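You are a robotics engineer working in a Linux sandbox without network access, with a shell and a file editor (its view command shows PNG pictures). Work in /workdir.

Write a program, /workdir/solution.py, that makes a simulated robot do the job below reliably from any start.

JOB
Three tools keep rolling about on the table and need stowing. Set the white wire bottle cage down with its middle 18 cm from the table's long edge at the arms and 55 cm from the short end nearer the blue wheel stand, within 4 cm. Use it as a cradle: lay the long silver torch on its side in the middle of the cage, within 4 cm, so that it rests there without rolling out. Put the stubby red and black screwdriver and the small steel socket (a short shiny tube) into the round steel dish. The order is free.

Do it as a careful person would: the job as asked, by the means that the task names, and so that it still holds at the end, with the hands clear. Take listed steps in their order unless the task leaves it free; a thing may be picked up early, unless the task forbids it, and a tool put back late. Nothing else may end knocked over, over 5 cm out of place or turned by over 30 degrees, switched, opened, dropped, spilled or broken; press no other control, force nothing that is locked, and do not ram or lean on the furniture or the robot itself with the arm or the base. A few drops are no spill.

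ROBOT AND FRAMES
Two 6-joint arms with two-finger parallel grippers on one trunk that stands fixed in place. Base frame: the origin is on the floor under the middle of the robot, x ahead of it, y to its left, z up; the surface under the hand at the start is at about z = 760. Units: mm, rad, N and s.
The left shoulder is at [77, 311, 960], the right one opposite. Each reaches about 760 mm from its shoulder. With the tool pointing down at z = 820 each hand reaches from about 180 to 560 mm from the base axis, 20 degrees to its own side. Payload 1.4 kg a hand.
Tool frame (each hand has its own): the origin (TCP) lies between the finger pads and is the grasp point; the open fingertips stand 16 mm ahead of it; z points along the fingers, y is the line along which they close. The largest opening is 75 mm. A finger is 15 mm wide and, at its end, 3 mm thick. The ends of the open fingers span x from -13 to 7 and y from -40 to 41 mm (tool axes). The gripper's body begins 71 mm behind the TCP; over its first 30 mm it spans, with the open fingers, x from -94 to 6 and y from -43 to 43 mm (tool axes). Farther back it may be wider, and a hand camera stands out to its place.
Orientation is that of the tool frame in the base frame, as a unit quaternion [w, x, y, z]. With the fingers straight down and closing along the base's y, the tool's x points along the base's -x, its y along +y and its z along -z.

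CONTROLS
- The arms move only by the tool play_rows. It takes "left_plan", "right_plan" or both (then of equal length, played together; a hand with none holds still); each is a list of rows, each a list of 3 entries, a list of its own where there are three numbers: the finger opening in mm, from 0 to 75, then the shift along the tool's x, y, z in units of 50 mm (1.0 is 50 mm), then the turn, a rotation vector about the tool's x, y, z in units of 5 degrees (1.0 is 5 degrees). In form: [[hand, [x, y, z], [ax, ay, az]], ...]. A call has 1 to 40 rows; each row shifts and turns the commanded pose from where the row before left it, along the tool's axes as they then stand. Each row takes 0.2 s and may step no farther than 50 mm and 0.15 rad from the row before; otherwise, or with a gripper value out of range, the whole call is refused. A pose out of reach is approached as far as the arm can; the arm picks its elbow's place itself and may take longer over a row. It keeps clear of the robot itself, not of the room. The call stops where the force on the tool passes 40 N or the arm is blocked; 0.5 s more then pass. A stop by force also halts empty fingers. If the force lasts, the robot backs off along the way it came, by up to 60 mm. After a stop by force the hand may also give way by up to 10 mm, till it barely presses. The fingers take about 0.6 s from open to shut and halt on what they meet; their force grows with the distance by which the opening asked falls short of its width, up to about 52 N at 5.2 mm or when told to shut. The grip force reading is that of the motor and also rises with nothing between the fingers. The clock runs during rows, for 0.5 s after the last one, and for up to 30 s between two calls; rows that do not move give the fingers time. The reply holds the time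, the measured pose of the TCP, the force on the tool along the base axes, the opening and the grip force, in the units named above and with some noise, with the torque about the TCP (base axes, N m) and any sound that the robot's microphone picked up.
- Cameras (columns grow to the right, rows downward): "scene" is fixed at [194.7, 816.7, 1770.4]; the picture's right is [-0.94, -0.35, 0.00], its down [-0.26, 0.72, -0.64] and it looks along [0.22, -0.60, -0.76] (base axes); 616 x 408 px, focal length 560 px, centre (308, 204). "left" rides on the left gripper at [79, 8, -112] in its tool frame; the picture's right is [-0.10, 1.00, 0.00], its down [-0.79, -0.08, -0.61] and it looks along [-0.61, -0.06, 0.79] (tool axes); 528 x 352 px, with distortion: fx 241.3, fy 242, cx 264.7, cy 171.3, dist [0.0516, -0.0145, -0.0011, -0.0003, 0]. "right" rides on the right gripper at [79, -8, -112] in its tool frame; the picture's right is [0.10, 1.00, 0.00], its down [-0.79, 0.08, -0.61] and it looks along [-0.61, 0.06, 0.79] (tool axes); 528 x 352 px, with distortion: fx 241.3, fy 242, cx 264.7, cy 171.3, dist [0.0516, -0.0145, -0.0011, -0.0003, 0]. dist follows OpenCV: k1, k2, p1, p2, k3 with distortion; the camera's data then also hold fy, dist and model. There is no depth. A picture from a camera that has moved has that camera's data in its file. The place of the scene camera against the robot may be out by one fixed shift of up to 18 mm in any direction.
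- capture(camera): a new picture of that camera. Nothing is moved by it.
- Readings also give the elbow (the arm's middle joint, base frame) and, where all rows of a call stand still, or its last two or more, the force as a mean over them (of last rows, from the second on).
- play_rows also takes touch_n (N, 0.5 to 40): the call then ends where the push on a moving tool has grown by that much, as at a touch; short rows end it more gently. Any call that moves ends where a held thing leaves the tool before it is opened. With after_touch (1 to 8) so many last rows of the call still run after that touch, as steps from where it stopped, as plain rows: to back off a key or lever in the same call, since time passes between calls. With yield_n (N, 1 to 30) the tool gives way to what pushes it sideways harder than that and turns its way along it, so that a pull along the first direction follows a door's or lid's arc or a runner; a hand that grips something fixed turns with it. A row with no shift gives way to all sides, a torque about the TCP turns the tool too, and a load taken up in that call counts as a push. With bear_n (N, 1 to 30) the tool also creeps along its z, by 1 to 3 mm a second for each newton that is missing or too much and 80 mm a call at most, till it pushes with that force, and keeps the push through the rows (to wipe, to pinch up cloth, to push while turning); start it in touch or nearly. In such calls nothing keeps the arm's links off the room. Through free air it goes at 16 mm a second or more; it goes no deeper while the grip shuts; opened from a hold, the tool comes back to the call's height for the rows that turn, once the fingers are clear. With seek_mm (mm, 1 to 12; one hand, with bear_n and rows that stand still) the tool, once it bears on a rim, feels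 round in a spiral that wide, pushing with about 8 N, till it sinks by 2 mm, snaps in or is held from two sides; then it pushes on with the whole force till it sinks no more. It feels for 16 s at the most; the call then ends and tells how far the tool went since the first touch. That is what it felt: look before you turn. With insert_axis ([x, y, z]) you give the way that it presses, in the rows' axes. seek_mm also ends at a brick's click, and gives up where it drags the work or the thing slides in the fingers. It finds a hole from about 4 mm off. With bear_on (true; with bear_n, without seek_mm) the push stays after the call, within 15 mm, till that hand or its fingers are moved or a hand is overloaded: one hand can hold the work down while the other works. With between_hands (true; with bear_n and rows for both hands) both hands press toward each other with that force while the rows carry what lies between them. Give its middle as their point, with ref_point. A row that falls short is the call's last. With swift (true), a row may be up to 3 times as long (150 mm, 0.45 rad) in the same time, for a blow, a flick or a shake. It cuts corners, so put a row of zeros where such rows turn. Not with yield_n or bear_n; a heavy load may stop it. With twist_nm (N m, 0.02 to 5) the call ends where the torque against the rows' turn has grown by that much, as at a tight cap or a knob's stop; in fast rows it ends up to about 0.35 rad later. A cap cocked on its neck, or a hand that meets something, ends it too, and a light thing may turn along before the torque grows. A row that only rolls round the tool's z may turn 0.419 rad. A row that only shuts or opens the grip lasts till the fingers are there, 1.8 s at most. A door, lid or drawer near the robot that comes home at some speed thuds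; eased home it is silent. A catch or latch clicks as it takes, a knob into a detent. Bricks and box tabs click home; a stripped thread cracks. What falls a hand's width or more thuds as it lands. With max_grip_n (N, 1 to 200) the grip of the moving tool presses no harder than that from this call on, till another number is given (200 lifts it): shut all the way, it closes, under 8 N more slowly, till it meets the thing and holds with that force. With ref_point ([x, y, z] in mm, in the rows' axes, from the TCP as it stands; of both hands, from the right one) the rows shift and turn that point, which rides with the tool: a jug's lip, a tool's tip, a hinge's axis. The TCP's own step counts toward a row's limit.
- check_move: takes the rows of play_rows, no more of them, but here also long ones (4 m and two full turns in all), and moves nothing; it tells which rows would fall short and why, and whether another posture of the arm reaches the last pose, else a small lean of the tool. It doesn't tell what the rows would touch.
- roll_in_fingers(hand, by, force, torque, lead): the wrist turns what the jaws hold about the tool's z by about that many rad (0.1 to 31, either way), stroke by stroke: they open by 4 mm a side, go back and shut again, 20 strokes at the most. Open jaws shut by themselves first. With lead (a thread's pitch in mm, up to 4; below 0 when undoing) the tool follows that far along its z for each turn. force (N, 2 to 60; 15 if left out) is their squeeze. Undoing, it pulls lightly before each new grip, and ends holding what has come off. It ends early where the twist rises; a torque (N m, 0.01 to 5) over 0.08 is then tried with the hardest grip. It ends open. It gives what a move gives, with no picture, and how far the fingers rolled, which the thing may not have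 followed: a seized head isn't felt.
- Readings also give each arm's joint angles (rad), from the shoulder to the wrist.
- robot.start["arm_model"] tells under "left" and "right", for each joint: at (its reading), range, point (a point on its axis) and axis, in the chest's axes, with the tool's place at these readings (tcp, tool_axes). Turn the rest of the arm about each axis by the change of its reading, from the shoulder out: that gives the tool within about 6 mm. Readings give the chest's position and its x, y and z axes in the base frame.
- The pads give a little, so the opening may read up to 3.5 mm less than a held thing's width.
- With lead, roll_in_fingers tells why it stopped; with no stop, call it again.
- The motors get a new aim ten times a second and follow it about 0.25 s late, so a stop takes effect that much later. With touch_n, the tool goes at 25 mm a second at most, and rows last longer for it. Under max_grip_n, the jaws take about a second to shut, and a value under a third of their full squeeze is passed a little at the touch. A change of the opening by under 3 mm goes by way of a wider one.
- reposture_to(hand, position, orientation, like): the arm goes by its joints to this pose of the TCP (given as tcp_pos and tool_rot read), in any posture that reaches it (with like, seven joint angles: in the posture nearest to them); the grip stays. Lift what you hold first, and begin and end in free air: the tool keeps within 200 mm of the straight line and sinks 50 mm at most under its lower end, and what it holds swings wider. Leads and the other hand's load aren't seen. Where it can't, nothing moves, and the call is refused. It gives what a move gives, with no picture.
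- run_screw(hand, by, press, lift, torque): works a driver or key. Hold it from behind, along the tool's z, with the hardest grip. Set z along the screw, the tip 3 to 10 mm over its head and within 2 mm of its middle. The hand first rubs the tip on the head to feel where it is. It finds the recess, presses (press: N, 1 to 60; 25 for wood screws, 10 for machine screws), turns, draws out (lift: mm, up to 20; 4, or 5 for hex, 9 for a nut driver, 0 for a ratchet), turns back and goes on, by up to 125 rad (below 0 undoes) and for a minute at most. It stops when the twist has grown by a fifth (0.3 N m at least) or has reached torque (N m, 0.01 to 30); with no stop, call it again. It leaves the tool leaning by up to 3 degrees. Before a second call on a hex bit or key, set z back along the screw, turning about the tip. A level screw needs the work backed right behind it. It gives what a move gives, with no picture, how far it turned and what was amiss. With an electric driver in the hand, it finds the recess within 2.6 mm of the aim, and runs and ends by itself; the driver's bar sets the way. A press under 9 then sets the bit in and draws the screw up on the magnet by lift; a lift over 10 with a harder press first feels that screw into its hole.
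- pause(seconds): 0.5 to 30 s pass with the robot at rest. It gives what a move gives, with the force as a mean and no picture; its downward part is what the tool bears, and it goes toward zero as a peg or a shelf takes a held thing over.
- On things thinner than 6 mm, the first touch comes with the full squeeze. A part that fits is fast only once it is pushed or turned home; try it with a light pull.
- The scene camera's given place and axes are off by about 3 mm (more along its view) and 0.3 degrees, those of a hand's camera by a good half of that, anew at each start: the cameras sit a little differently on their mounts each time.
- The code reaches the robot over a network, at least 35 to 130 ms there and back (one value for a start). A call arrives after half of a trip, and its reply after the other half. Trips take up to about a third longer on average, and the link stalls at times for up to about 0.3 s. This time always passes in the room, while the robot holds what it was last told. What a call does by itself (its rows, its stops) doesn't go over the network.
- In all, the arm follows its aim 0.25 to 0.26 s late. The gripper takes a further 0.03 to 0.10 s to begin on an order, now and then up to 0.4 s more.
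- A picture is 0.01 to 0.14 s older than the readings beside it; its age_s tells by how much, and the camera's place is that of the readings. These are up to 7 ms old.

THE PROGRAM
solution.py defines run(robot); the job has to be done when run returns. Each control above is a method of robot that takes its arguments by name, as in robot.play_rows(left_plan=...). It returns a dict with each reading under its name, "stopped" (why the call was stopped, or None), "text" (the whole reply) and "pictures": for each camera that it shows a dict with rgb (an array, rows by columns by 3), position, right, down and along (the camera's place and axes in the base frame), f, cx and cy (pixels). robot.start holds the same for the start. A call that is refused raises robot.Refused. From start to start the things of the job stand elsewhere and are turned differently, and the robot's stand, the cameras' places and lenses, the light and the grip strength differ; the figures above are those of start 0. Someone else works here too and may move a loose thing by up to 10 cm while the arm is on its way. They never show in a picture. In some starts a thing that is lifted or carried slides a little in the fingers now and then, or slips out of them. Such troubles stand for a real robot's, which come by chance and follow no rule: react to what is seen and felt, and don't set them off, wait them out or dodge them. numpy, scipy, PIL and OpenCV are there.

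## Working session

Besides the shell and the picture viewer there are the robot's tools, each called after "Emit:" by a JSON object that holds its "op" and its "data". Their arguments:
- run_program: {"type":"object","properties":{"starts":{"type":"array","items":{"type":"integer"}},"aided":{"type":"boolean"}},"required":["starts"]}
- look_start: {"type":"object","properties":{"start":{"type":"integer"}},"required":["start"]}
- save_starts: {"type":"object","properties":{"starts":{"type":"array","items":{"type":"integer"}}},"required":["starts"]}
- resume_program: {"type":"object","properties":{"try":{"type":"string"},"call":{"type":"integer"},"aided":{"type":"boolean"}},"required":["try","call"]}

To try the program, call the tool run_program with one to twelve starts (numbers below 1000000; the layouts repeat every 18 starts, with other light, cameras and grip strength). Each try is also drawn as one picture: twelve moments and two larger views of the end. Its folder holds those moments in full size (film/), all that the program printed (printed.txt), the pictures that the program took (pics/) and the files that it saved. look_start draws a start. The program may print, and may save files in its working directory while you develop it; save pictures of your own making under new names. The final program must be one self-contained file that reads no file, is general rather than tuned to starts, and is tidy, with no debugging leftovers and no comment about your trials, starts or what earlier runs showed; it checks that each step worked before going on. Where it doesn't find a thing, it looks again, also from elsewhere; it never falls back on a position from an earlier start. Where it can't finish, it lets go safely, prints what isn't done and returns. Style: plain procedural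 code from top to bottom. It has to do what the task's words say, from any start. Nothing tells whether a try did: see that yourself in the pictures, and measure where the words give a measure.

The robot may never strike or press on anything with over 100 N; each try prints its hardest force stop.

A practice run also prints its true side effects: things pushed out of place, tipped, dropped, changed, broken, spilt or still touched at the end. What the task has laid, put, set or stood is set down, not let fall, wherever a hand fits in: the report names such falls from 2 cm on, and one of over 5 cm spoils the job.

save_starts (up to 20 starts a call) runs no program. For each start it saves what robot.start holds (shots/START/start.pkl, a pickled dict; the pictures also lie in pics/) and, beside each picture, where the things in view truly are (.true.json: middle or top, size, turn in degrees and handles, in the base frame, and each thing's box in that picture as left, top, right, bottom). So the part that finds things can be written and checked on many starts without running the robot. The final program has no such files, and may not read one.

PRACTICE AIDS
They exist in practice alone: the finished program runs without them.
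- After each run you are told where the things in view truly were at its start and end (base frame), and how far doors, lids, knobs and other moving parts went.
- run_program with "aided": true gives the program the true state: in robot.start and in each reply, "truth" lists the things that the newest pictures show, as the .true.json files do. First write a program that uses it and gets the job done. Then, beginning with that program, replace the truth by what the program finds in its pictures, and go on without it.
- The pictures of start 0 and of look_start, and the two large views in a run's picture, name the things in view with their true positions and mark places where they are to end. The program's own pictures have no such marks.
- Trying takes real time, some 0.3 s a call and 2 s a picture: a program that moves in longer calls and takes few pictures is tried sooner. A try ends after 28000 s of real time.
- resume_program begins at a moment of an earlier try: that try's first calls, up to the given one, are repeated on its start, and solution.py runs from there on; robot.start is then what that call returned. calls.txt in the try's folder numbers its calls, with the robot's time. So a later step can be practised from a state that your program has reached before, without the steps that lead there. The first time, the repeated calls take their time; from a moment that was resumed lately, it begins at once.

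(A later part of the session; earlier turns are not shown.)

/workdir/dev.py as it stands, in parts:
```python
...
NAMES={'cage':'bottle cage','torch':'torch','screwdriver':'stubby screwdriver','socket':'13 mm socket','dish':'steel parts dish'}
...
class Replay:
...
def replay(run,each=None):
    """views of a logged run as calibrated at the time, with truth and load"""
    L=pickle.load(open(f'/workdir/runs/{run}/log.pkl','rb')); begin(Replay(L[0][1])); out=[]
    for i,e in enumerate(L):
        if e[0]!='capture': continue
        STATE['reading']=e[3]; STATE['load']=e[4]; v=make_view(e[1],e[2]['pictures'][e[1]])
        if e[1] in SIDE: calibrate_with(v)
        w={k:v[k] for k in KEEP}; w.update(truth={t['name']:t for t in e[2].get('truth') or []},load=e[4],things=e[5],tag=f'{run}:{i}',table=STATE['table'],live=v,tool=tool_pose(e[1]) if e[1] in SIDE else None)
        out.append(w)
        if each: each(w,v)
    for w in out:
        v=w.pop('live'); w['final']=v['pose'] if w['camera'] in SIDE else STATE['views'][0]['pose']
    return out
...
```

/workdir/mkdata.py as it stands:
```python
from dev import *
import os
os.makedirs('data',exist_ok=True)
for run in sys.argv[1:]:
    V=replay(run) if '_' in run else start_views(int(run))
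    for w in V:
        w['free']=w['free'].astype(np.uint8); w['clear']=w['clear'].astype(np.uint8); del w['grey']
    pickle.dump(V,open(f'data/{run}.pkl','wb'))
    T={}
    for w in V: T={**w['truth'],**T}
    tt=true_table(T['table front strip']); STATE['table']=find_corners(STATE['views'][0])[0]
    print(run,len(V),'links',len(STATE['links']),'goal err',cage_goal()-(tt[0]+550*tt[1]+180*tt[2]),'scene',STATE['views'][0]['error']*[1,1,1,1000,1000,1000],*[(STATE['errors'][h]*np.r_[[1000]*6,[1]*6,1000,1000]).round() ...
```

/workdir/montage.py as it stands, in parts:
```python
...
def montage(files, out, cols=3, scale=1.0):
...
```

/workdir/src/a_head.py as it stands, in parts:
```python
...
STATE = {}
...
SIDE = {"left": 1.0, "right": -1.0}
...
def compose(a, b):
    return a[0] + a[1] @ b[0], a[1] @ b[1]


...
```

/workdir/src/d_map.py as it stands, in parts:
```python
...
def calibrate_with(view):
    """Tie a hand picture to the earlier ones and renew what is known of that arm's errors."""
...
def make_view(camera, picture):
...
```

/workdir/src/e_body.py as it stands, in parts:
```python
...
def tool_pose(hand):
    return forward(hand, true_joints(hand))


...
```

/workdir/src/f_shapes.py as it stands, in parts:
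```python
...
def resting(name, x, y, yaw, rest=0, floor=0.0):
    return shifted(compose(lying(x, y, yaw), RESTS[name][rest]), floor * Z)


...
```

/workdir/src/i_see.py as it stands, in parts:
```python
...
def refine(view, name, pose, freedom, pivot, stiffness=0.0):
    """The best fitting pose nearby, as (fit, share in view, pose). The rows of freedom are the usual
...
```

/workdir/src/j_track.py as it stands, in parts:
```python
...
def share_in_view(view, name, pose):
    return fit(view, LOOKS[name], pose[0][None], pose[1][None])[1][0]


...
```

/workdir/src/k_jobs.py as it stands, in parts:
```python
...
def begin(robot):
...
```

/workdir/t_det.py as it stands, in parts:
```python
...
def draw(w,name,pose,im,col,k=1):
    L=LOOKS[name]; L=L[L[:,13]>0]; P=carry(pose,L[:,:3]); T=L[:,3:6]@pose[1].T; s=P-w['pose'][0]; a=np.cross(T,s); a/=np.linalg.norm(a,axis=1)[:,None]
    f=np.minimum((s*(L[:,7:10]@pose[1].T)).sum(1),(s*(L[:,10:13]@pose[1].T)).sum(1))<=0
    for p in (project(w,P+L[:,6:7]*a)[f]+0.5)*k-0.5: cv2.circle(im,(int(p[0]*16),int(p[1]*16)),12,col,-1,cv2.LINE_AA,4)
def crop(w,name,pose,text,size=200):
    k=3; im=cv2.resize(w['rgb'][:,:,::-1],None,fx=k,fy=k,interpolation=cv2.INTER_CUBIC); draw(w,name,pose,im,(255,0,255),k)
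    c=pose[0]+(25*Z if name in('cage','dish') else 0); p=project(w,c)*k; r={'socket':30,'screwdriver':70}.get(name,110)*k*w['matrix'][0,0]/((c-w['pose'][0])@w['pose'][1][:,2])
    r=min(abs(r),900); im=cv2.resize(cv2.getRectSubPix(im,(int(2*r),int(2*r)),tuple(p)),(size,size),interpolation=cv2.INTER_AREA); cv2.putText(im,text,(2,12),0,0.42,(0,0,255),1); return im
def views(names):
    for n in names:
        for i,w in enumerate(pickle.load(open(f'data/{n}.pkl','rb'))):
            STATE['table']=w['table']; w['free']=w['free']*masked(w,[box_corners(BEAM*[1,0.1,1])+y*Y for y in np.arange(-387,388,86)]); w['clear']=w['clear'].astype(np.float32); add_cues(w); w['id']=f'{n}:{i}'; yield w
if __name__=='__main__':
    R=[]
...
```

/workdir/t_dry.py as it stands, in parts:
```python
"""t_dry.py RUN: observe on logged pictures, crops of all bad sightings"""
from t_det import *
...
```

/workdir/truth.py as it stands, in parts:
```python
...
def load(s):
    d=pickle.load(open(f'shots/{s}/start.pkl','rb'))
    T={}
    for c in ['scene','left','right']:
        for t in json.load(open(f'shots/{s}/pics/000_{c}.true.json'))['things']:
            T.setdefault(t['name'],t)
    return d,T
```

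Emit:
{"op": "run_program", "data": {"starts": [18,15,3], "aided": true}}

```text
start 18: the program ran to its end; ended at 334 s after 203 calls; force stops 0; side effects: none; picture: runs/013_start18/film.png
truly, at the start (base frame, mm): bottle cage middle [722.0, 216.0, 794.0], turned 103.0 degrees; table front strip top [534.0, 18.0, 760.0], turned -135.0 degrees; torch middle [400.0, 18.0, 782.0], turned -145.0 degrees; stubby screwdriver middle [278.0, -117.0, 776.0], turned -70.0 degrees; parts dish top [472.0, -152.0, 774.0], turned -45.0 degrees; 13 mm socket middle [354.0, -214.0, 774.0], turned 31.0 degrees; steel parts dish middle [472.0, -152.0, 781.0], turned -45.0 degrees; worn brake pad middle [448.0, -367.0, 765.0], turned -145.0 degrees; left pedal middle [537.0, -283.0, 772.0], turned -123.0 degrees; left pedal spindle middle [507.0, -330.0, 772.0], turned to -0.0 degrees (shut 0.0, open 360.0)
truly, at the end (base frame, mm): bottle cage middle [577.0, -18.0, 794.0], turned 96.0 degrees; table front strip top [534.0, 18.0, 760.0], turned -135.0 degrees; torch middle [575.0, 5.0, 787.0], turned 95.0 degrees; stubby screwdriver middle [487.0, -157.0, 790.0], turned -80.0 degrees; parts dish top [472.0, -152.0, 774.0], turned -45.0 degrees; 13 mm socket middle [443.0, -172.0, 788.0], turned 1.0 degrees; 16-tooth sprocket middle [368.0, -452.0, 761.0], turned -135.0 degrees; jockey wheel middle [176.0, -565.0, 767.0], turned -115.0 degrees; jockey wheel middle [221.0, -620.0, 767.0], turned -135.0 degrees; worn brake pad middle [448.0, -367.0, 765.0], turned -145.0 degrees; 18-tooth sprocket middle [442.0, -513.0, 761.0], turned -115.0 degrees; derailleur clamp band middle [133.0, -626.0, 790.0], turned to 0.0 degrees (shut 0.0, open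 100.0); gear tray middle [142.0, -623.0, 777.0], turned 125.0 degrees; new brake pad middle [489.0, -409.0, 765.0], turned -136.0 degrees; front derailleur middle [113.0, -645.0, 782.0], turned -135.0 degrees; derailleur cage middle [79.0, -659.0, 806.0], slid to -0.0 (shut 0.0, open 12.0)
truly, parts that move: left pedal spindle turns from 0 (shut) to 360 (open) degrees: -0 at the start, -0 to -0 on the way, -0 at the end; derailleur cage slides from 0 (shut) to 12 (open) mm: -0 at the start, -0 to -0 on the way, -0 at the end; bell lever turns from 0 (shut) to 20 (open) degrees: -0 at the start, -0 to -0 on the way, -0 at the end; right pedal spindle turns from 0 (shut) to 360 (open) degrees: -0 at the start, -0 to -0 on the way, -0 at the end; derailleur clamp band turns from 0 (shut) to 100 (open) degrees: 0 at the start, 0 to 0 on the way, 0 at the end

start 15: the program ran to its end; ended at 304 s after 160 calls; force stops 0; side effects: none; picture: runs/013_start15/film.png
truly, at the start (base frame, mm): bottle cage middle [440.0, 480.0, 794.0], turned 121.0 degrees; table front strip top [365.0, 340.0, 760.0], turned -90.0 degrees; torch middle [283.0, 306.0, 782.0], turned -85.0 degrees; stubby screwdriver middle [287.0, 74.0, 776.0], turned 100.0 degrees; parts dish top [411.0, 118.0, 774.0], turned 1.0 degrees; 13 mm socket middle [442.0, 11.0, 774.0], turned 149.0 degrees; jockey wheel middle [524.0, -326.0, 767.0], turned -70.0 degrees; gear tray middle [541.0, -390.0, 777.0], turned 170.0 degrees; derailleur cage middle [522.0, -460.0, 806.0], slid to -0.0 (shut 0.0, open 12.0); front derailleur middle [536.0, -426.0, 782.0], turned -90.0 degrees; jockey wheel middle [594.0, -332.0, 767.0], turned -90.0 degrees; 16-tooth sprocket middle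 [580.0, -110.0, 761.0], turned -90.0 degrees; steel parts dish middle [411.0, 118.0, 781.0], turned 1.0 degrees; bell lever middle [576.0, 468.0, 777.0], turned to -0.0 degrees (shut 0.0, open 20.0); saddle middle [529.0, -620.0, 793.0], turned -167.0 degrees; tyre lever middle [598.0, 312.0, 764.0], turned -6.0 degrees
truly, at the end (base frame, mm): bottle cage middle [423.0, 343.0, 794.0], turned 95.0 degrees; table front strip top [365.0, 340.0, 760.0], turned -90.0 degrees; torch middle [420.0, 362.0, 787.0], turned 94.0 degrees; stubby screwdriver middle [406.0, 133.0, 790.0], turned 160.0 degrees; parts dish top [411.0, 118.0, 774.0], turned 1.0 degrees; 13 mm socket middle [389.0, 105.0, 788.0], turned 149.0 degrees; derailleur cage middle [522.0, -460.0, 806.0], slid to -0.0 (shut 0.0, open 12.0); gear tray middle [541.0, -390.0, 777.0], turned 170.0 degrees; saddle middle [529.0, -620.0, 793.0], turned -167.0 degrees; jockey wheel middle [524.0, -326.0, 767.0], turned -70.0 degrees; bell lever middle [576.0, 468.0, 777.0], turned to -0.0 degrees (shut 0.0, open 20.0); bicycle bell middle [624.0, 485.0, 782.0], turned -70.0 degrees; steel parts dish middle [411.0, 118.0, 781.0], turned 1.0 degrees; tyre lever middle [610.0, 385.0, 764.0], turned 8.0 degrees; tyre lever middle [604.0, 349.0, 764.0], turned 1.0 degrees; jockey wheel middle [594.0, -332.0, 767.0], turned -90.0 degrees
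truly, parts that move: derailleur cage slides from 0 (shut) to 12 (open) mm: -0 at the start, -0 to -0 on the way, -0 at the end; bell lever turns from 0 (shut) to 20 (open) degrees: -0 at the start, -0 to -0 on the way, -0 at the end; lamp key slides from 0 (shut) to 2 (open) mm: -0 at the start, -0 to -0 on the way, -0 at the end; left pedal spindle turns from 0 (shut) to 360 (open) degrees: -0 at the start, -0 to -0 on the way, -0 at the end; right pedal spindle turns from 0 (shut) to 360 (open) degrees: -0 at the start, -0 to -0 on the way, -0 at the end

start 3: the program ran to its end; ended at 387 s after 216 calls; force stops 0; side effects: torch is still touched; bottle cage is still touched; picture: runs/013_start3/film.png
truly, at the start (base frame, mm): bottle cage middle [696.0, 94.0, 794.0], turned 40.0 degrees; table front strip top [534.0, 18.0, 760.0], turned -135.0 degrees; torch middle [424.0, 33.0, 782.0], turned 62.0 degrees; stubby screwdriver middle [317.0, -71.0, 776.0], turned -42.0 degrees; parts dish top [453.0, -158.0, 774.0], turned 27.0 degrees; 13 mm socket middle [271.0, -337.0, 774.0], turned -178.0 degrees; steel parts dish middle [453.0, -158.0, 781.0], turned 27.0 degrees; worn brake pad middle [448.0, -367.0, 765.0], turned -145.0 degrees; left pedal middle [537.0, -283.0, 772.0], turned -123.0 degrees; left pedal spindle middle [507.0, -330.0, 772.0], turned to -0.0 degrees (shut 0.0, open 360.0); new brake pad middle [489.0, -409.0, 765.0], turned -136.0 degrees; 16-tooth sprocket middle [368.0, -452.0, 761.0], turned -135.0 degrees; right pedal spindle middle [578.0, -387.0, 772.0], turned to -0.0 degrees (shut 0.0, open 360.0); right pedal middle [622.0, -353.0, 772.0], turned -143.0 degrees; worn brake pad middle [533.0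, -456.0, 765.0], turned -127.0 degrees; tyre lever middle [679.0, -167.0, 764.0], turned -51.0 degrees
truly, at the end (base frame, mm): bottle cage middle [234.0, -241.0, 857.0], turned 13.0 degrees; table front strip top [534.0, 18.0, 760.0], turned -135.0 degrees; torch middle [280.0, -224.0, 857.0], turned 36.0 degrees; stubby screwdriver middle [440.0, -165.0, 790.0], turned -99.0 degrees; parts dish top [453.0, -158.0, 774.0], turned 27.0 degrees; 13 mm socket middle [464.0, -185.0, 788.0], turned -134.0 degrees; steel parts dish middle [453.0, -158.0, 781.0], turned 27.0 degrees; worn brake pad middle [448.0, -367.0, 765.0], turned -145.0 degrees; left pedal middle [537.0, -283.0, 772.0], turned -123.0 degrees; left pedal spindle middle [507.0, -330.0, 772.0], turned to -0.0 degrees (shut 0.0, open 360.0); new brake pad middle [489.0, -409.0, 765.0], turned -136.0 degrees; 16-tooth sprocket middle [368.0, -452.0, 761.0], turned -135.0 degrees; jockey wheel middle [176.0, -565.0, 767.0], turned -115.0 degrees; jockey wheel middle [221.0, -620.0, 767.0], turned -135.0 degrees; derailleur clamp band middle [133.0, -626.0, 790.0], turned to 0.0 degrees (shut 0.0, open 100.0); right pedal spindle middle [578.0, -387.0, 772.0], turned to -0.0 degrees (shut 0.0, open 360.0)
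truly, parts that move: left pedal spindle turns from 0 (shut) to 360 (open) degrees: -0 at the start, -0 to -0 on the way, -0 at the end; right pedal spindle turns from 0 (shut) to 360 (open) degrees: -0 at the start, -0 to -0 on the way, -0 at the end; bell lever turns from 0 (shut) to 20 (open) degrees: -0 at the start, -0 to -0 on the way, -0 at the end; lamp key slides from 0 (shut) to 2 (open) mm: -0 at the start, -0 to -0 on the way, -0 at the end; derailleur clamp band turns from 0 (shut) to 100 (open) degrees: 0 at the start, 0 to 0 on the way, 0 at the end; derailleur cage slides from 0 (shut) to 12 (open) mm: -0 at the start, -0 to -0 on the way, -0 at the end
could not line up with the torch
the cage is not where it was
ame)
    ~~~~^^^^^^
  File "solution.py", line 1510, in stow
    set_down(pick, *bring(pick))
                    ~~~~~^^^^^^
  File "solution.py", line 1469, in bring
    see_holder(pick)
    ~~~~~~~~~~^^^^^^
  File "solution.py", line 1455, in see_holder
    raise Mishap(f"the {holder} is not where it was")
<run_path>.Mishap: the cage is not where it was

During handling of the above exception, another exception occurred:

Traceback (most recent call last):
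  File "solution.py", line 1667, in run
    _run(_Spy(robot))
    ~~~~^^^^^^^^^^^^^
  File "solution.py", line 1601, in run
    recover()
    ~~~~~~~^^
  File "solution.py", line 1518, in recover
    set_down(load, *bring(load))
    ~~~~~~~~^^^^^^^^^^^^^^^^^^^^
  File "solution.py", line 1481, in set_down
    raise Mishap(f"the {pick['name']} met something on its way down")
<run_path>.Mishap: the torch met something on its way down
```

```bash
cd /workdir; cut -c1-230 runs/013_start3/notes.txt | sed 's/| lost \[\]//; s/ tilt 0\/0//g; s/ y-\?0 / /g'
```

```text
4 t=7 see scene 8s | dish 0.80 | torc 0.46 e[ 1  0 -2] y-2 tilt 3/0 | sock 0.53 e[-3 -1  0] | lost ['screwdriver', 'cage']
7 t=19 see left 3s | cage 0.49 e[2 0 0] | lost ['screwdriver']
10 t=25 see left 5s | dish 0.71 e[-3 -1  0] | torc 0.50 e[ 0  0 -2] tilt 3/0 | lost ['screwdriver']
14 t=39 see right 3s | dish 0.72 e[ 0 -1  0] | torc 0.46 e[-2 -5 -2] y1 tilt 3/0 | lost ['screwdriver']
17 t=45 see right 3s | sock 0.46 e[-3 -2  0] | lost ['screwdriver']
21 t=56 see left 2s | cage 0.53 e[ 2 -1  0] y1 | lost ['screwdriver']
23 t=56 see scene 3s | dish 0.76 | torc 0.45 e[ 1 -3 -2] y-1 tilt 3/0 | cage 0.42 e[ 3 -1  0] | sock 0.50 e[-1 -4  0] | lost ['screwdriver']
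26 t=64 see left 2s | dish 0.76 e[ 2 -3  0] | torc 0.45 e[ 0 -2 -2] y-1 tilt 3/0 | cage 0.39 e[ 0 -2  0] | lost ['screwdriver']
28 t=64 see scene 3s | dish 0.77 e[-1 -2  0] | scre 0.50 e[-3  0  0] y2 | torc 0.45 e[ 1 -2 -2] y-2 tilt 3/0 | sock 0.52 e[-1 -3  0] 
29 t=64 PICK socket right at [ 7. -0.  0.] lean (0, 0) cost 0.0 open 48.0 
33 t=80 see right 1s | sock 0.51 e[ 0 -3  0] 
38 t=84 see right 1s | sock 0.56 e[ 0 -2  0] 
44 t=89 close_in short 1.4 [ 1.4 -0.3 -0.1] F [-4.3, -1.2, 1.7]
49 t=93   grip socket [0.5 0.4] tcp moved [-1. -0. -0.] rot [-1. -0.  0.]  e[ 0 -1 -1] tilt 1/0 gap 16.2
50 t=93 see right 0s 
51 t=93 PLACE [ 461. -188.  794.] lean (1, -1) open 48.0 
54 t=97   grip socket [0.4 0.4] tcp moved [ 0. -0. -0.] rot [-2.  2.  1.]  e[ 0  1 -2] tilt 2/1 gap 16.1
55 t=97 see right 1s | dish 0.75 e[ 1 -2  0] | cage 0.31 e[-1 -3  0] y1 
56 t=97 PLACE [ 446. -189.  795.] lean (3, -3) open 48.0 
59 t=101   grip socket [0.4 0.4] tcp moved [ 1. -0. -1.] rot [ 0. -2.  2.]  e[ 0  1 -1] tilt 2/2 gap 16.1
60 t=101 see right 1s | dish 0.73 e[ 1 -1  0] | scre 0.56 e[-1 -2  0] y-3 
61 t=101 PLACE [ 464. -188.  795.] lean (3, -2) open 48.0 
64 t=104   grip socket [0.4 0.4] tcp moved [-1.  1.  0.] rot [ 0. -1.  1.]  e[ 0 -1 -1] tilt 1/3 gap 16.1
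65 t=104 see right 1s | dish 0.75 e[ 1 -2  0] | cage 0.29 e[ 0 -2  0] 
66 t=104 PLACE [ 464. -187.  794.] lean (2, -2) open 48.0 
74 t=112 close_in short 0.7 [0.2 0.2 0.6] F [0.5, 1.3, 3.7]
81 t=118 see right 3s | dish 0.77 e[ 1 -1  0] | cage 0.24 e[ 0 -2  0] y1 | sock 0.19 e[ 1 -3  0] 
82 t=118 PICK cage left at [-72.   0.  33.] lean (40, 0) cost 1.2 open 24.0 
86 t=137 see left 2s | cage 0.36 e[0 1 0] | lost ['socket']
92 t=143 see left 2s | cage 0.41 e[1 1 0] | lost ['socket']
97 t=150 close_in short 1.3 [ 0.3 -1.2 -0.4] F [-8.6, 2.4, 0.2]
102 t=153   grip cage [0.4 0.7] tcp moved [-1.  2.  1.] rot [-3. -1.  1.]  e[ 2 -1  0] tilt 3/3 gap 4.7
103 t=153 see left 1s | lost ['socket']
104 t=153 PLACE [558. -81. 794.] lean (39, -3) open 24.0 
107 t=157   grip cage [0.4 0.6] tcp moved [ 1.  2. -0.] rot [-0. -0. -0.]  e[4 0 0] y1 tilt 1/2 gap 4.7
108 t=157 see left 1s | lost ['socket']
109 t=157 PLACE [571. -83. 794.] lean (39, -3) open 24.0 
121 t=168 close_in short 1.5 [-0.3  0.4  1.4] F [-7.8, 6.1, 1.2]
128 t=174 see left 3s | cage 0.28 e[0 0 0] y1 | sock 0.23 e[ 0 -1  0] 
129 t=174 PICK torch left at [75.  0.  2.] lean (0, 0) cost 0.3 open 74.0 
132 t=186 see left 2s | cage 0.42 e[-1  1  0] 
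133 t=186 PICK torch left at [75.  0.  2.] lean (0, 0) cost 0.3 open 74.0 
136 t=190 see left 2s | cage 0.49 e[-1  1  0] 
137 t=190 PICK torch left at [75.  0.  2.] lean (0, 0) cost 0.3 open 74.0 
140 t=196 see left 2s | cage 0.51 e[-1  1  0] 
141 t=196 PICK torch left at [75.  0.  2.] lean (0, 0) cost 0.3 open 74.0 
144 t=201 see left 2s | cage 0.53 e[-1  1  0] 
145 t=201 MISHAP could not line up with the torch
146 t=201 PICK screwdriver right at [-25.  -0.   5.] lean (10, 0) cost 0.0 open 64.0 
150 t=216 see right 0s | scre 0.66 e[-1  1  0] y-1 | torc 0.44 e[ 2  1 -2] tilt 3/0 
156 t=220 see right 0s | scre 0.67 e[-1  0  0] y-1 
164 t=227 close_in short 0.4 [ 0.2  0.1 -0.3] F [0.8, 1.3, 0.3]
169 t=231   grip screwdriver [0.7 0.8] tcp moved [ 1.  0. -2.] rot [ 1. -7. -0.]  e[0 0 0] y-1 tilt 7/0 gap 34.8
170 t=231 see right 0s 
171 t=231 PLACE [ 445. -138.  793.] lean (3, 0) open 53.0 
174 t=236   grip screwdriver [0.7 0.8] tcp moved [ 0.  0. -1.] rot [-0. -2.  0.]  e[ 0  0 -2] y-2 tilt 3/6 gap 34.8
175 t=236 see right 1s | dish 0.75 e[0 0 0] | cage 0.53 e[-1 -1  0] y1 | sock 0.36 e[-1 -3  0] 
176 t=236 PLACE [ 445. -137.  793.] lean (1, 0) open 53.0 
188 t=247 close_in short 4.0 [-0.7  1.   3.8] F [0.2, 0.1, 8.0]
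195 t=253 see right 1s | dish 0.77 e[1 0 0] | scre 0.37 e[1 0 0] | torc 0.45 e[-2 -6 -2] y1 tilt 3/0 | sock 0.34 e[-2 -4  0] 
196 t=253 PICK torch left at [75.  0.  2.] lean (0, 0) cost 0.3 open 74.0 
200 t=269 see left 2s | torc 0.41 e[-1 -3 -2] y-1 tilt 3/0 | cage 0.53 e[-2  0  0] 
206 t=275 see left 1s | torc 0.40 e[-1 -2 -2] tilt 3/0 | cage 0.51 e[-1  0  0] 
213 t=282 close_in short 3.3 [-2.8  0.4 -1.9] F [8.4, -3.6, -1.4]
218 t=286   grip torch [0.6 0.6] tcp moved [-4. -1.  6.] rot [ 0. -7. -0.]  e[  1   5 -18] tilt 11/1 gap 43.5
219 t=286 see left 0s 
220 t=286 PLACE [586.  81. 796.] lean (19, -17) open 74.0 
223 t=289   grip torch [0.5 0.6] tcp moved [-0. -0. -0.] rot [ 0. -1. -0.]  e[  5   2 -19] y3 tilt 4/19 gap 43.5
224 t=289 see left 0s 
226 t=289 see scene 2s | dish 0.78 e[-2  0  0] | scre 0.44 e[ 2 -1  0] y3 | cage 0.38 e[-14  12   0] y-13 MOVED 18 [564.  -0. 760.] | sock 0.35 e[-1 -1  0] 
227 t=289 PLACE [595.  88. 796.] lean (19, -17) open 74.0 
237 t=301 close_in short 0.7 [-0.3  0.5  0.4] F [-13.1, 5.0, -0.6]
244 t=307 see left 1s | lost ['torch']
247 t=309 see left 1s | torc 0.18 e[ 2 -2  1] y2 tilt 3/72 MOVED 18 [551.  25. 780.] 
248 t=309 PICK torch left at [75.  0.  2.] lean (12, -12) cost 0.6 open 74.0 
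251 t=312 see left 1s 
252 t=312 PICK torch left at [75.  0.  2.] lean (12, -12) cost 0.6 open 74.0 
255 t=314 see left 1s | torc 0.28 e[ 3 -3  1] y4 tilt 3/72 
260 t=318 see left 1s | torc 0.33 e[ 3 -4  1] y4 tilt 3/72 
267 t=324 close_in short 2.4 [-1.6 -0.1 -1.8] F [0.3, -0.1, 0.4]
272 t=330   grip torch [0.4 0.5] tcp moved [6. 2. 4.] rot [ -1. -13.   0.]  e[  5  -6 -25] y4 tilt 18/69 gap 42.2
273 t=330 see left 1s 
274 t=330 PLACE [597.  98. 794.] lean (22, -17) open 74.0 
277 t=332   grip torch [0.4 0.5] tcp moved [1. 0. 1.] rot [ 1.  1. -2.]  e[  9 -14 -21] y7 tilt 2/78 gap 41.8
278 t=332 see left 1s 
280 t=332 see scene 3s | dish 0.78 e[-2  0  0] | scre 0.48 e[ 1 -1  0] y3 | sock 0.36 e[ 0 -1  0] 
283 t=339   grip torch [0.4 0.5] tcp moved [3. 0. 1.] rot [-0.  2.  1.]  e[  0 -14 -21] y3 tilt 3/61 gap 41.8
284 t=339 see left 3s | lost ['cage']
287 t=349   grip torch [0.3 0.5] tcp moved [0. 0. 0.] rot [-0.  0.  0.]  e[  1  -8 -24] y5 tilt 44/66 gap 42.4
288 t=349 see left 3s | lost ['cage']
291 t=356   grip torch [0.3 0.5] tcp moved [0. 0. 0.] rot [-0.  0.  0.]  e[  0  -7 -25] y4 tilt 42/64 gap 42.4
292 t=356 see left 3s | lost ['cage']
293 t=356 MISHAP the cage is not where it was
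294 t=356 PLACE [ 313. -189.  793.] lean (13, -9) open 74.0 SPARE
297 t=367   grip torch [0.4 0.5] tcp moved [-3.  0. -1.] rot [ 1.  0. -1.]  e[  2 -14 -19] y6 tilt 7/70 gap 42.4
298 t=367 see left 2s | lost ['cage']
299 t=367 PLACE [ 310. -191.  792.] lean (12, -8) open 74.0 SPARE
310 t=382 close_in short 19.6 [19.3  2.6 -2.7] F [5.1, -1.8, -0.5]
315 t=387 MISHAP the torch met something on its way down
```

View /workdir/runs/013_start3/film.png

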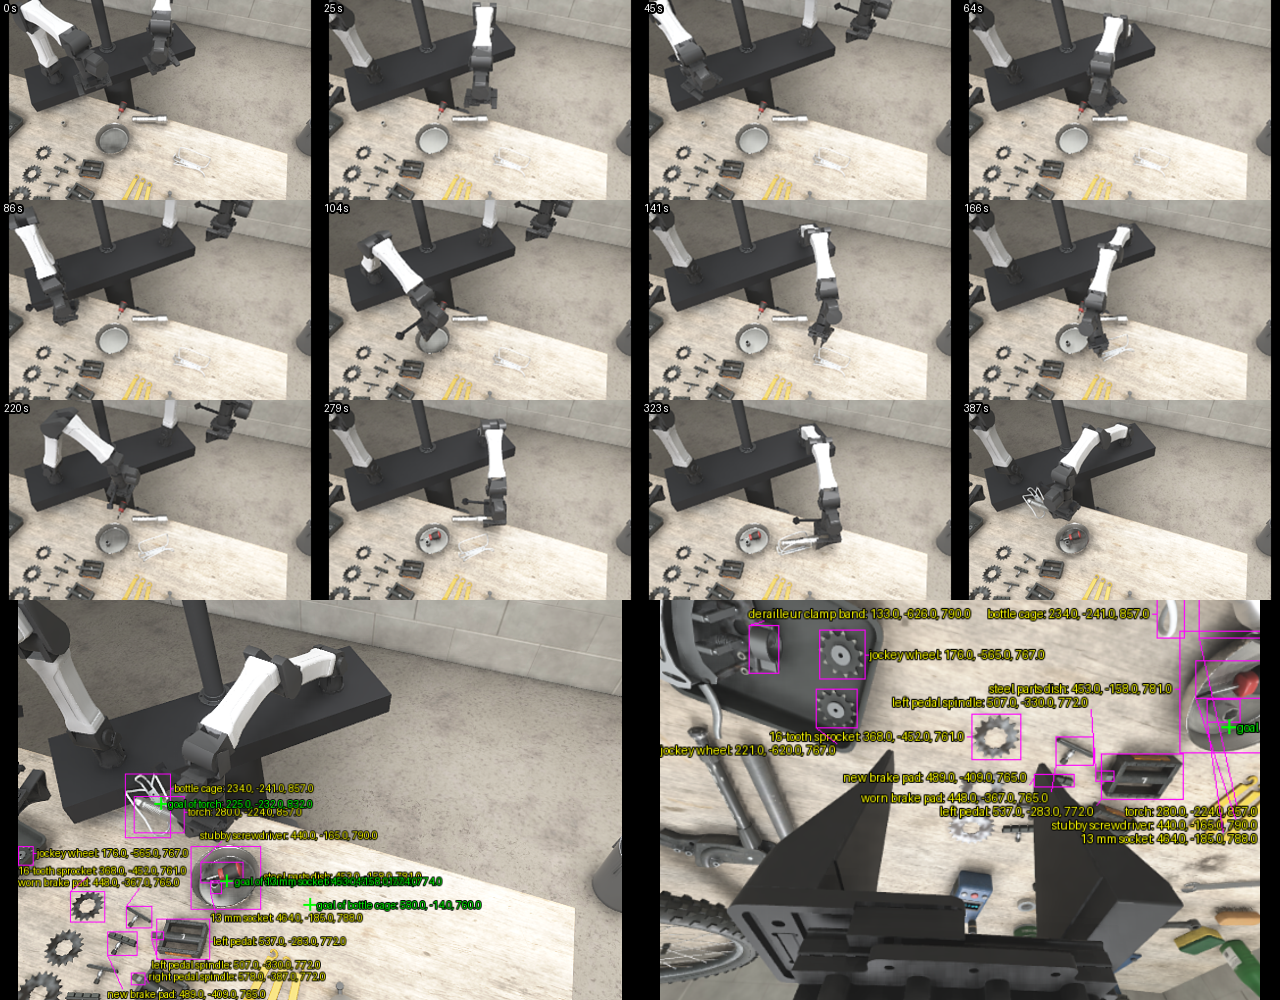

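```bash
cd /workdir && export OMP_NUM_THREADS=1 && cat > pics.py <<'E'
"""pics.py RUN i j k...: logged captures with the beliefs after them drawn in"""
from t_det import *
def states(run):
    L=pickle.load(open(f'runs/{run}/log.pkl','rb')); return L
if __name__=='__main__':
    L=states(sys.argv[1]); want=[int(a) for a in sys.argv[2:]]; begin(Replay(L[0][1])); ims=[]
    caps=[i for i,e in enumerate(L) if e[0]=='capture']
    want=[max(c for c in caps if c<=w) for w in want]
    for n,i in enumerate(caps):
        if i>max(want): break
        e=L[i]; STATE['reading']=e[3]; STATE['load']=e[4]; v=make_view(e[1],e[2]['pictures'][e[1]])
        if e[1] in SIDE: calibrate_with(v)
        if i in want:
            im=np.ascontiguousarray(v['rgb'][:,:,::-1]); nxt=L[caps[min(n+1,len(caps)-1)]]
            for k,p in nxt[5].items(): draw(v,k,p,im,(255,0,255))
            ld=nxt[4] or e[4]
            if e[4]: draw(v,ld['name'],compose(tool_pose(ld['hand']),ld['grip']),im,(0,200,0))
            im=cv2.resize(im,(528,352)); cv2.putText(im,str(i),(5,20),0,0.7,(0,0,255),2); ims.append(im)
    montage(ims,'v/a.png',3 if len(ims)>4 else 2,1.0)
E
python pics.py 013_start3 132 200 206 218 223 226 244 247 272
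```

```text
(no output)
```

View /workdir/v/a.png

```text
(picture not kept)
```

```bash
cd /workdir && cat > notes.sh <<'E'
#!/bin/bash
# notes.sh RUN [grep pattern]
cut -c1-250 runs/$1/notes.txt | sed 's/| lost \[\]//; s/ tilt 0\/0//g; s/ y-\?0 / /g; s/\. / /g; s/  */ /g; s/\[ /[/g' | grep -E "${2:-.}"
E
chmod +x notes.sh; for r in 013_start18 013_start15; do echo $r; ./notes.sh $r 'grip|PICK|close_in|MISHAP|STOP|MOVED' | cut -c1-150; done
```

```text
013_start18
18 t=46 PICK screwdriver right at [-25 -0 5.] lean (10, 0) cost 0.1 open 64.0 
33 t=65 close_in short 0.6 [-0.6 -0 -0.3] F [0.9, 0.6, -1.5]
38 t=68 grip screwdriver [0.7 0.8] tcp moved [1 0 -1.] rot [-0 7 -0.] e[-1 1 -2] tilt 7/1 gap 34.8
43 t=73 grip screwdriver [0.7 0.8] tcp moved [0 -0 -0.] rot [-0 -0 -0.] e[0 0 -3] tilt 0/7 gap 34.8
59 t=86 close_in short 1.9 [1.4 0.3 1.3] F [-1.9, 0.3, 3.3]
67 t=92 PICK socket right at [7 -1 1.] lean (10, 0) cost 0.1 open 48.0 
82 t=117 close_in short 0.3 [0.2 -0.2 -0.1] F [0.2, -0.4, 0.6]
87 t=120 grip socket [0.5 0.5] tcp moved [3 -2 2.] rot [-1 0 -0.] e[2 0 -3] tilt 2/1 gap 18.4
92 t=123 grip socket [0.5 0.5] tcp moved [1 -1 -1.] rot [-1 1 1.] e[4 0 -3] tilt 1/1 gap 18.4
103 t=131 close_in short 1.3 [-0.8 0.5 -0.9] F [0.7, -0.3, 1.5]
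111 t=137 PICK cage left at [64 38 52.] lean (46, -25) cost 2.8 open 35.0 
128 t=166 close_in short 2.2 [-1 0.2 -2 ] F [-2.8, -0.6, -2.5]
133 t=169 grip cage [0.3 0.5] tcp moved [-7 -2 9.] rot [0 7 -3.] e[-7 -4 0] y-3 tilt 28/46 gap 3.9
138 t=173 grip cage [0.4 0.5] tcp moved [1 -1 2.] rot [1 -1 -1.] e[-6 -4 2] tilt 2/21 gap 3.9
150 t=182 close_in short 0.6 [0.2 -0.4 0.4] F [-6.1, -0.7, 3.0]
157 t=188 see left 2s | cage 0.31 e[1 -1 0] y1 MOVED 17 [617 112 760.] 
158 t=188 PICK cage left at [64 38 52.] lean (30, -3) cost 0.6 open 35.0 
174 t=219 close_in short 1.4 [1.3 -0.1 0.6] F [-0.7, 0.5, 2.8]
179 t=222 grip cage [0.5 0.5] tcp moved [-0 -1 -0.] rot [-0 1 5.] e[1 0 0] tilt 2/2 gap 4.4
184 t=226 grip cage [0.6 0.6] tcp moved [0 0 -0.] rot [-0 2 -0.] e[2 0 0] tilt 2/3 gap 4.1
196 t=236 close_in short 3.4 [-0.8 -2.3 2.4] F [9.6, -2.4, 3.6]
204 t=242 PICK torch left at [75 0 2.] lean (10, 0) cost 0.3 open 74.0 
217 t=265 PICK torch left at [75 0 2.] lean (10, 0) cost 0.3 open 74.0 
221 t=268 PICK torch left at [75 0 2.] lean (10, 0) cost 0.3 open 74.0 
238 t=286 close_in short 0.5 [-0.5 -0.2 0.2] F [-3.2, 4.1, 0.5]
243 t=290 grip torch [0.6 0.6] tcp moved [-2 -0 8.] rot [-0 1 -1.] e[-4 1 -7] y3 tilt 3/1 gap 43.5
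249 t=307 grip torch [0.6 0.6] tcp moved [-1 -1 1.] rot [-1 -14 3.] e[2 8 -23] y2 tilt 18/8 gap 43.5
265 t=323 close_in short 1.4 [1.2 0.1 -0.8] F [-4.8, 1.9, -1.0]
013_start15
18 t=44 PICK screwdriver left at [-25 0 5.] lean (10, 0) cost 0.0 open 64.0 
34 t=74 close_in short 1.3 [-0.9 -0.1 -1 ] F [-1.1, 2.4, -0.4]
39 t=77 grip screwdriver [0.7 0.8] tcp moved [1 0 -2.] rot [-0 -9 -1.] e[2 -1 -3] tilt 8/1 gap 34.7
44 t=83 grip screwdriver [0.7 0.8] tcp moved [-1 1 1.] rot [1 -0 1.] e[2 1 -4] tilt 1/8 gap 34.7
53 t=90 close_in short 1.6 [0.2 -0.6 1.4] F [-6.1, 2.5, 1.7]
61 t=97 PICK socket left at [7 1 1.] lean (10, 0) cost 0.1 open 48.0 
82 t=128 see scene 4s | dish 0.64 e[-2 1 0] | scre 0.53 e[-2 2 0] y-2 | torc 0.55 e[-1 1 -2] y1 tilt 3/0 | cage 0.48 e[0 0 0] | sock 0.61 e[-1 0 0] MO
83 t=128 PICK socket left at [7 1 -1.] lean (10, 0) cost 0.1 open 48.0 
96 t=158 close_in short 1.3 [0.9 -0.6 -0.7] F [-1.0, 0.7, -0.2]
101 t=162 grip socket [0.6 0.5] tcp moved [2 4 -3.] rot [1 0 0.] e[-1 -2 -3] tilt 2/1 gap 17.7
106 t=164 grip socket [0.5 0.5] tcp moved [1 -1 0.] rot [0 -2 -0.] e[-2 -2 -3] tilt 1/1 gap 17.7
118 t=173 close_in short 0.8 [-0.6 0.4 0.4] F [0.4, 1.0, 0.8]
126 t=179 PICK cage left at [64 38 52.] lean (3, 3) cost 0.3 open 35.0 
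143 t=214 close_in short 1.3 [-0.2 -0.2 -1.3] F [-1.1, -1.3, -1.1]
148 t=218 grip cage [0.2 0.4] tcp moved [4 1 -1.] rot [-18 -20 3.] e[8 22 -30] y15 tilt 28/12 gap 4.4
153 t=221 grip cage [0.5 0.3] tcp moved [-3 -3 0.] rot [3 21 18.] e[0 1 -2] tilt 18/20 gap 4.4
158 t=224 grip cage [0.5 0.3] tcp moved [-1 0 0.] rot [0 1 0.] e[0 1 -1] y1 tilt 2/3 gap 4.4
159 t=224 see left 1s | torc 0.47 e[-1 12 -2] y1 tilt 3/0 MOVED 13 [282 318 780.] 
168 t=231 close_in short 2.0 [1.5 0.2 1.2] F [-1.6, -0.2, 6.4]
175 t=237 see left 2s | torc 0.47 e[0 0 -2] y1 tilt 3/0 MOVED 12 [283 306 780.] | cage 0.28 e[-1 2 0] y-1 
176 t=237 PICK torch left at [75 -0 2.] lean (0, 0) cost 0.3 open 74.0 
181 t=255 PICK torch left at [75 -0 2.] lean (0, 0) cost 0.3 open 74.0 
192 t=265 close_in short 1.1 [-0.9 -0.4 -0.4] F [-2.3, 1.2, 2.8]
197 t=269 grip torch [0.6 0.6] tcp moved [-5 1 1.] rot [0 -18 -3.] e[-4 -7 -26] y3 tilt 22/1 gap 43.4
203 t=282 grip torch [0.6 0.6] tcp moved [-2 -3 6.] rot [-0 8 2.] e[-1 2 -23] y1 tilt 4/17 gap 43.4
217 t=294 close_in short 0.9 [-0.9 -0.3 -0.1] F [0.3, 0.7, -0.7]
```

```bash
cd /workdir && export OMP_NUM_THREADS=1 && ls -l --time-style=full-iso runs/013_start*/log.pkl runs/013_start*/film.png | awk '{print $5,$7,$9}'; for r in runs/013_start*; do ls -l --time-style=full-iso $r/pics | sed -n '2p' | awk '{print $7,$9}'; done; python mkdata.py 013_start3 013_start15 013_start18 | cut -c1-90
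cat > t_zoom.py <<'E'
from t_det import *
def true_pose(w,name,rest=None):
    t=w['truth'][NAMES[name]]; return resting(name,*t['centre'][:2],np.radians(t['yaw']))
if __name__=='__main__':
  name=sys.argv[1]; ims=[]; R=[]
  for w in views(sys.argv[2:]):
    if NAMES[name] not in w['truth'] or w['camera']=='scene' or (w['load'] and w['load']['name']==name): continue
    t=w['truth'][NAMES[name]]
    if t['foot_top_z'][0]>761: continue
    p=true_pose(w,name); w['free']=w['free'].astype(np.float32)
    if share_in_view(w,name,p)<0.9 or np.linalg.norm(p[0]-w['pose'][0])>330: continue
    ax=p[1].T; fr=np.vstack([np.diag([2,2,0,0,0,.03])[[0,1,5]],np.r_[0,0,0,ax[1]*0.05]])
    f,sh,q=refine(w,name,p,fr,p[0],0.001); R.append(np.degrees(np.arcsin(q[1][2,0])))
    ims.append(crop(w,name,q,'%s %.2f p%.1f'%(w['id'][-9:],f,R[-1]),390))
  print(np.round(R,1),np.median(R)); montage(ims[:8],'v/a.png',4,1.0)
E
python t_zoom.py screwdriver 013_start3 013_start15 013_start18 012_start3 012_start6 012_start41; cp v/a.png v/b.png;  python t_zoom.py torch 013_start3 013_start15 013_start18 012_start3 012_start6 012_start41
```

```text
1806386 00:00:00.000000000 runs/013_start15/film.png
23105561 14:23:59.635336267 runs/013_start15/log.pkl
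1837253 00:00:00.000000000 runs/013_start18/film.png
22895682 14:26:11.019341069 runs/013_start18/log.pkl
1882602 00:00:00.000000000 runs/013_start3/film.png
30041547 14:29:27.635348255 runs/013_start3/log.pkl
00:00:00.000000000 000_left.json
00:00:00.000000000 000_left.json
00:00:00.000000000 000_left.json
013_start3 47 links 165 goal err [ 0.53 -0.01] scene [-3.68 -1.33 -8.9  -2.04 -3.48  2.26]
013_start15 35 links 120 goal err [1.08 0.14] scene [ -7.17   3.63 -12.13   1.06  -0.21  -
013_start18 35 links 129 goal err [-0.64 -3.32] scene [ -6.49   0.01 -17.11   2.04   1.16 
[-7.8 -3.4 -5.9 -2.4 -3.4 -5.  -5.8 -6.9 -7.2 -7.8 -7.3 -6.8 -6.2  0.5 -6.6 -8.8 -4.4  4.  -5.9 -7.2  2.5 -8.2] -6.052190882295358
[ 3.3  8.5  1.3  2.2  2.9 -1.8 -3.2  0.6  5.9  6.8  4.9 -1. ] 2.5440354777524914
```

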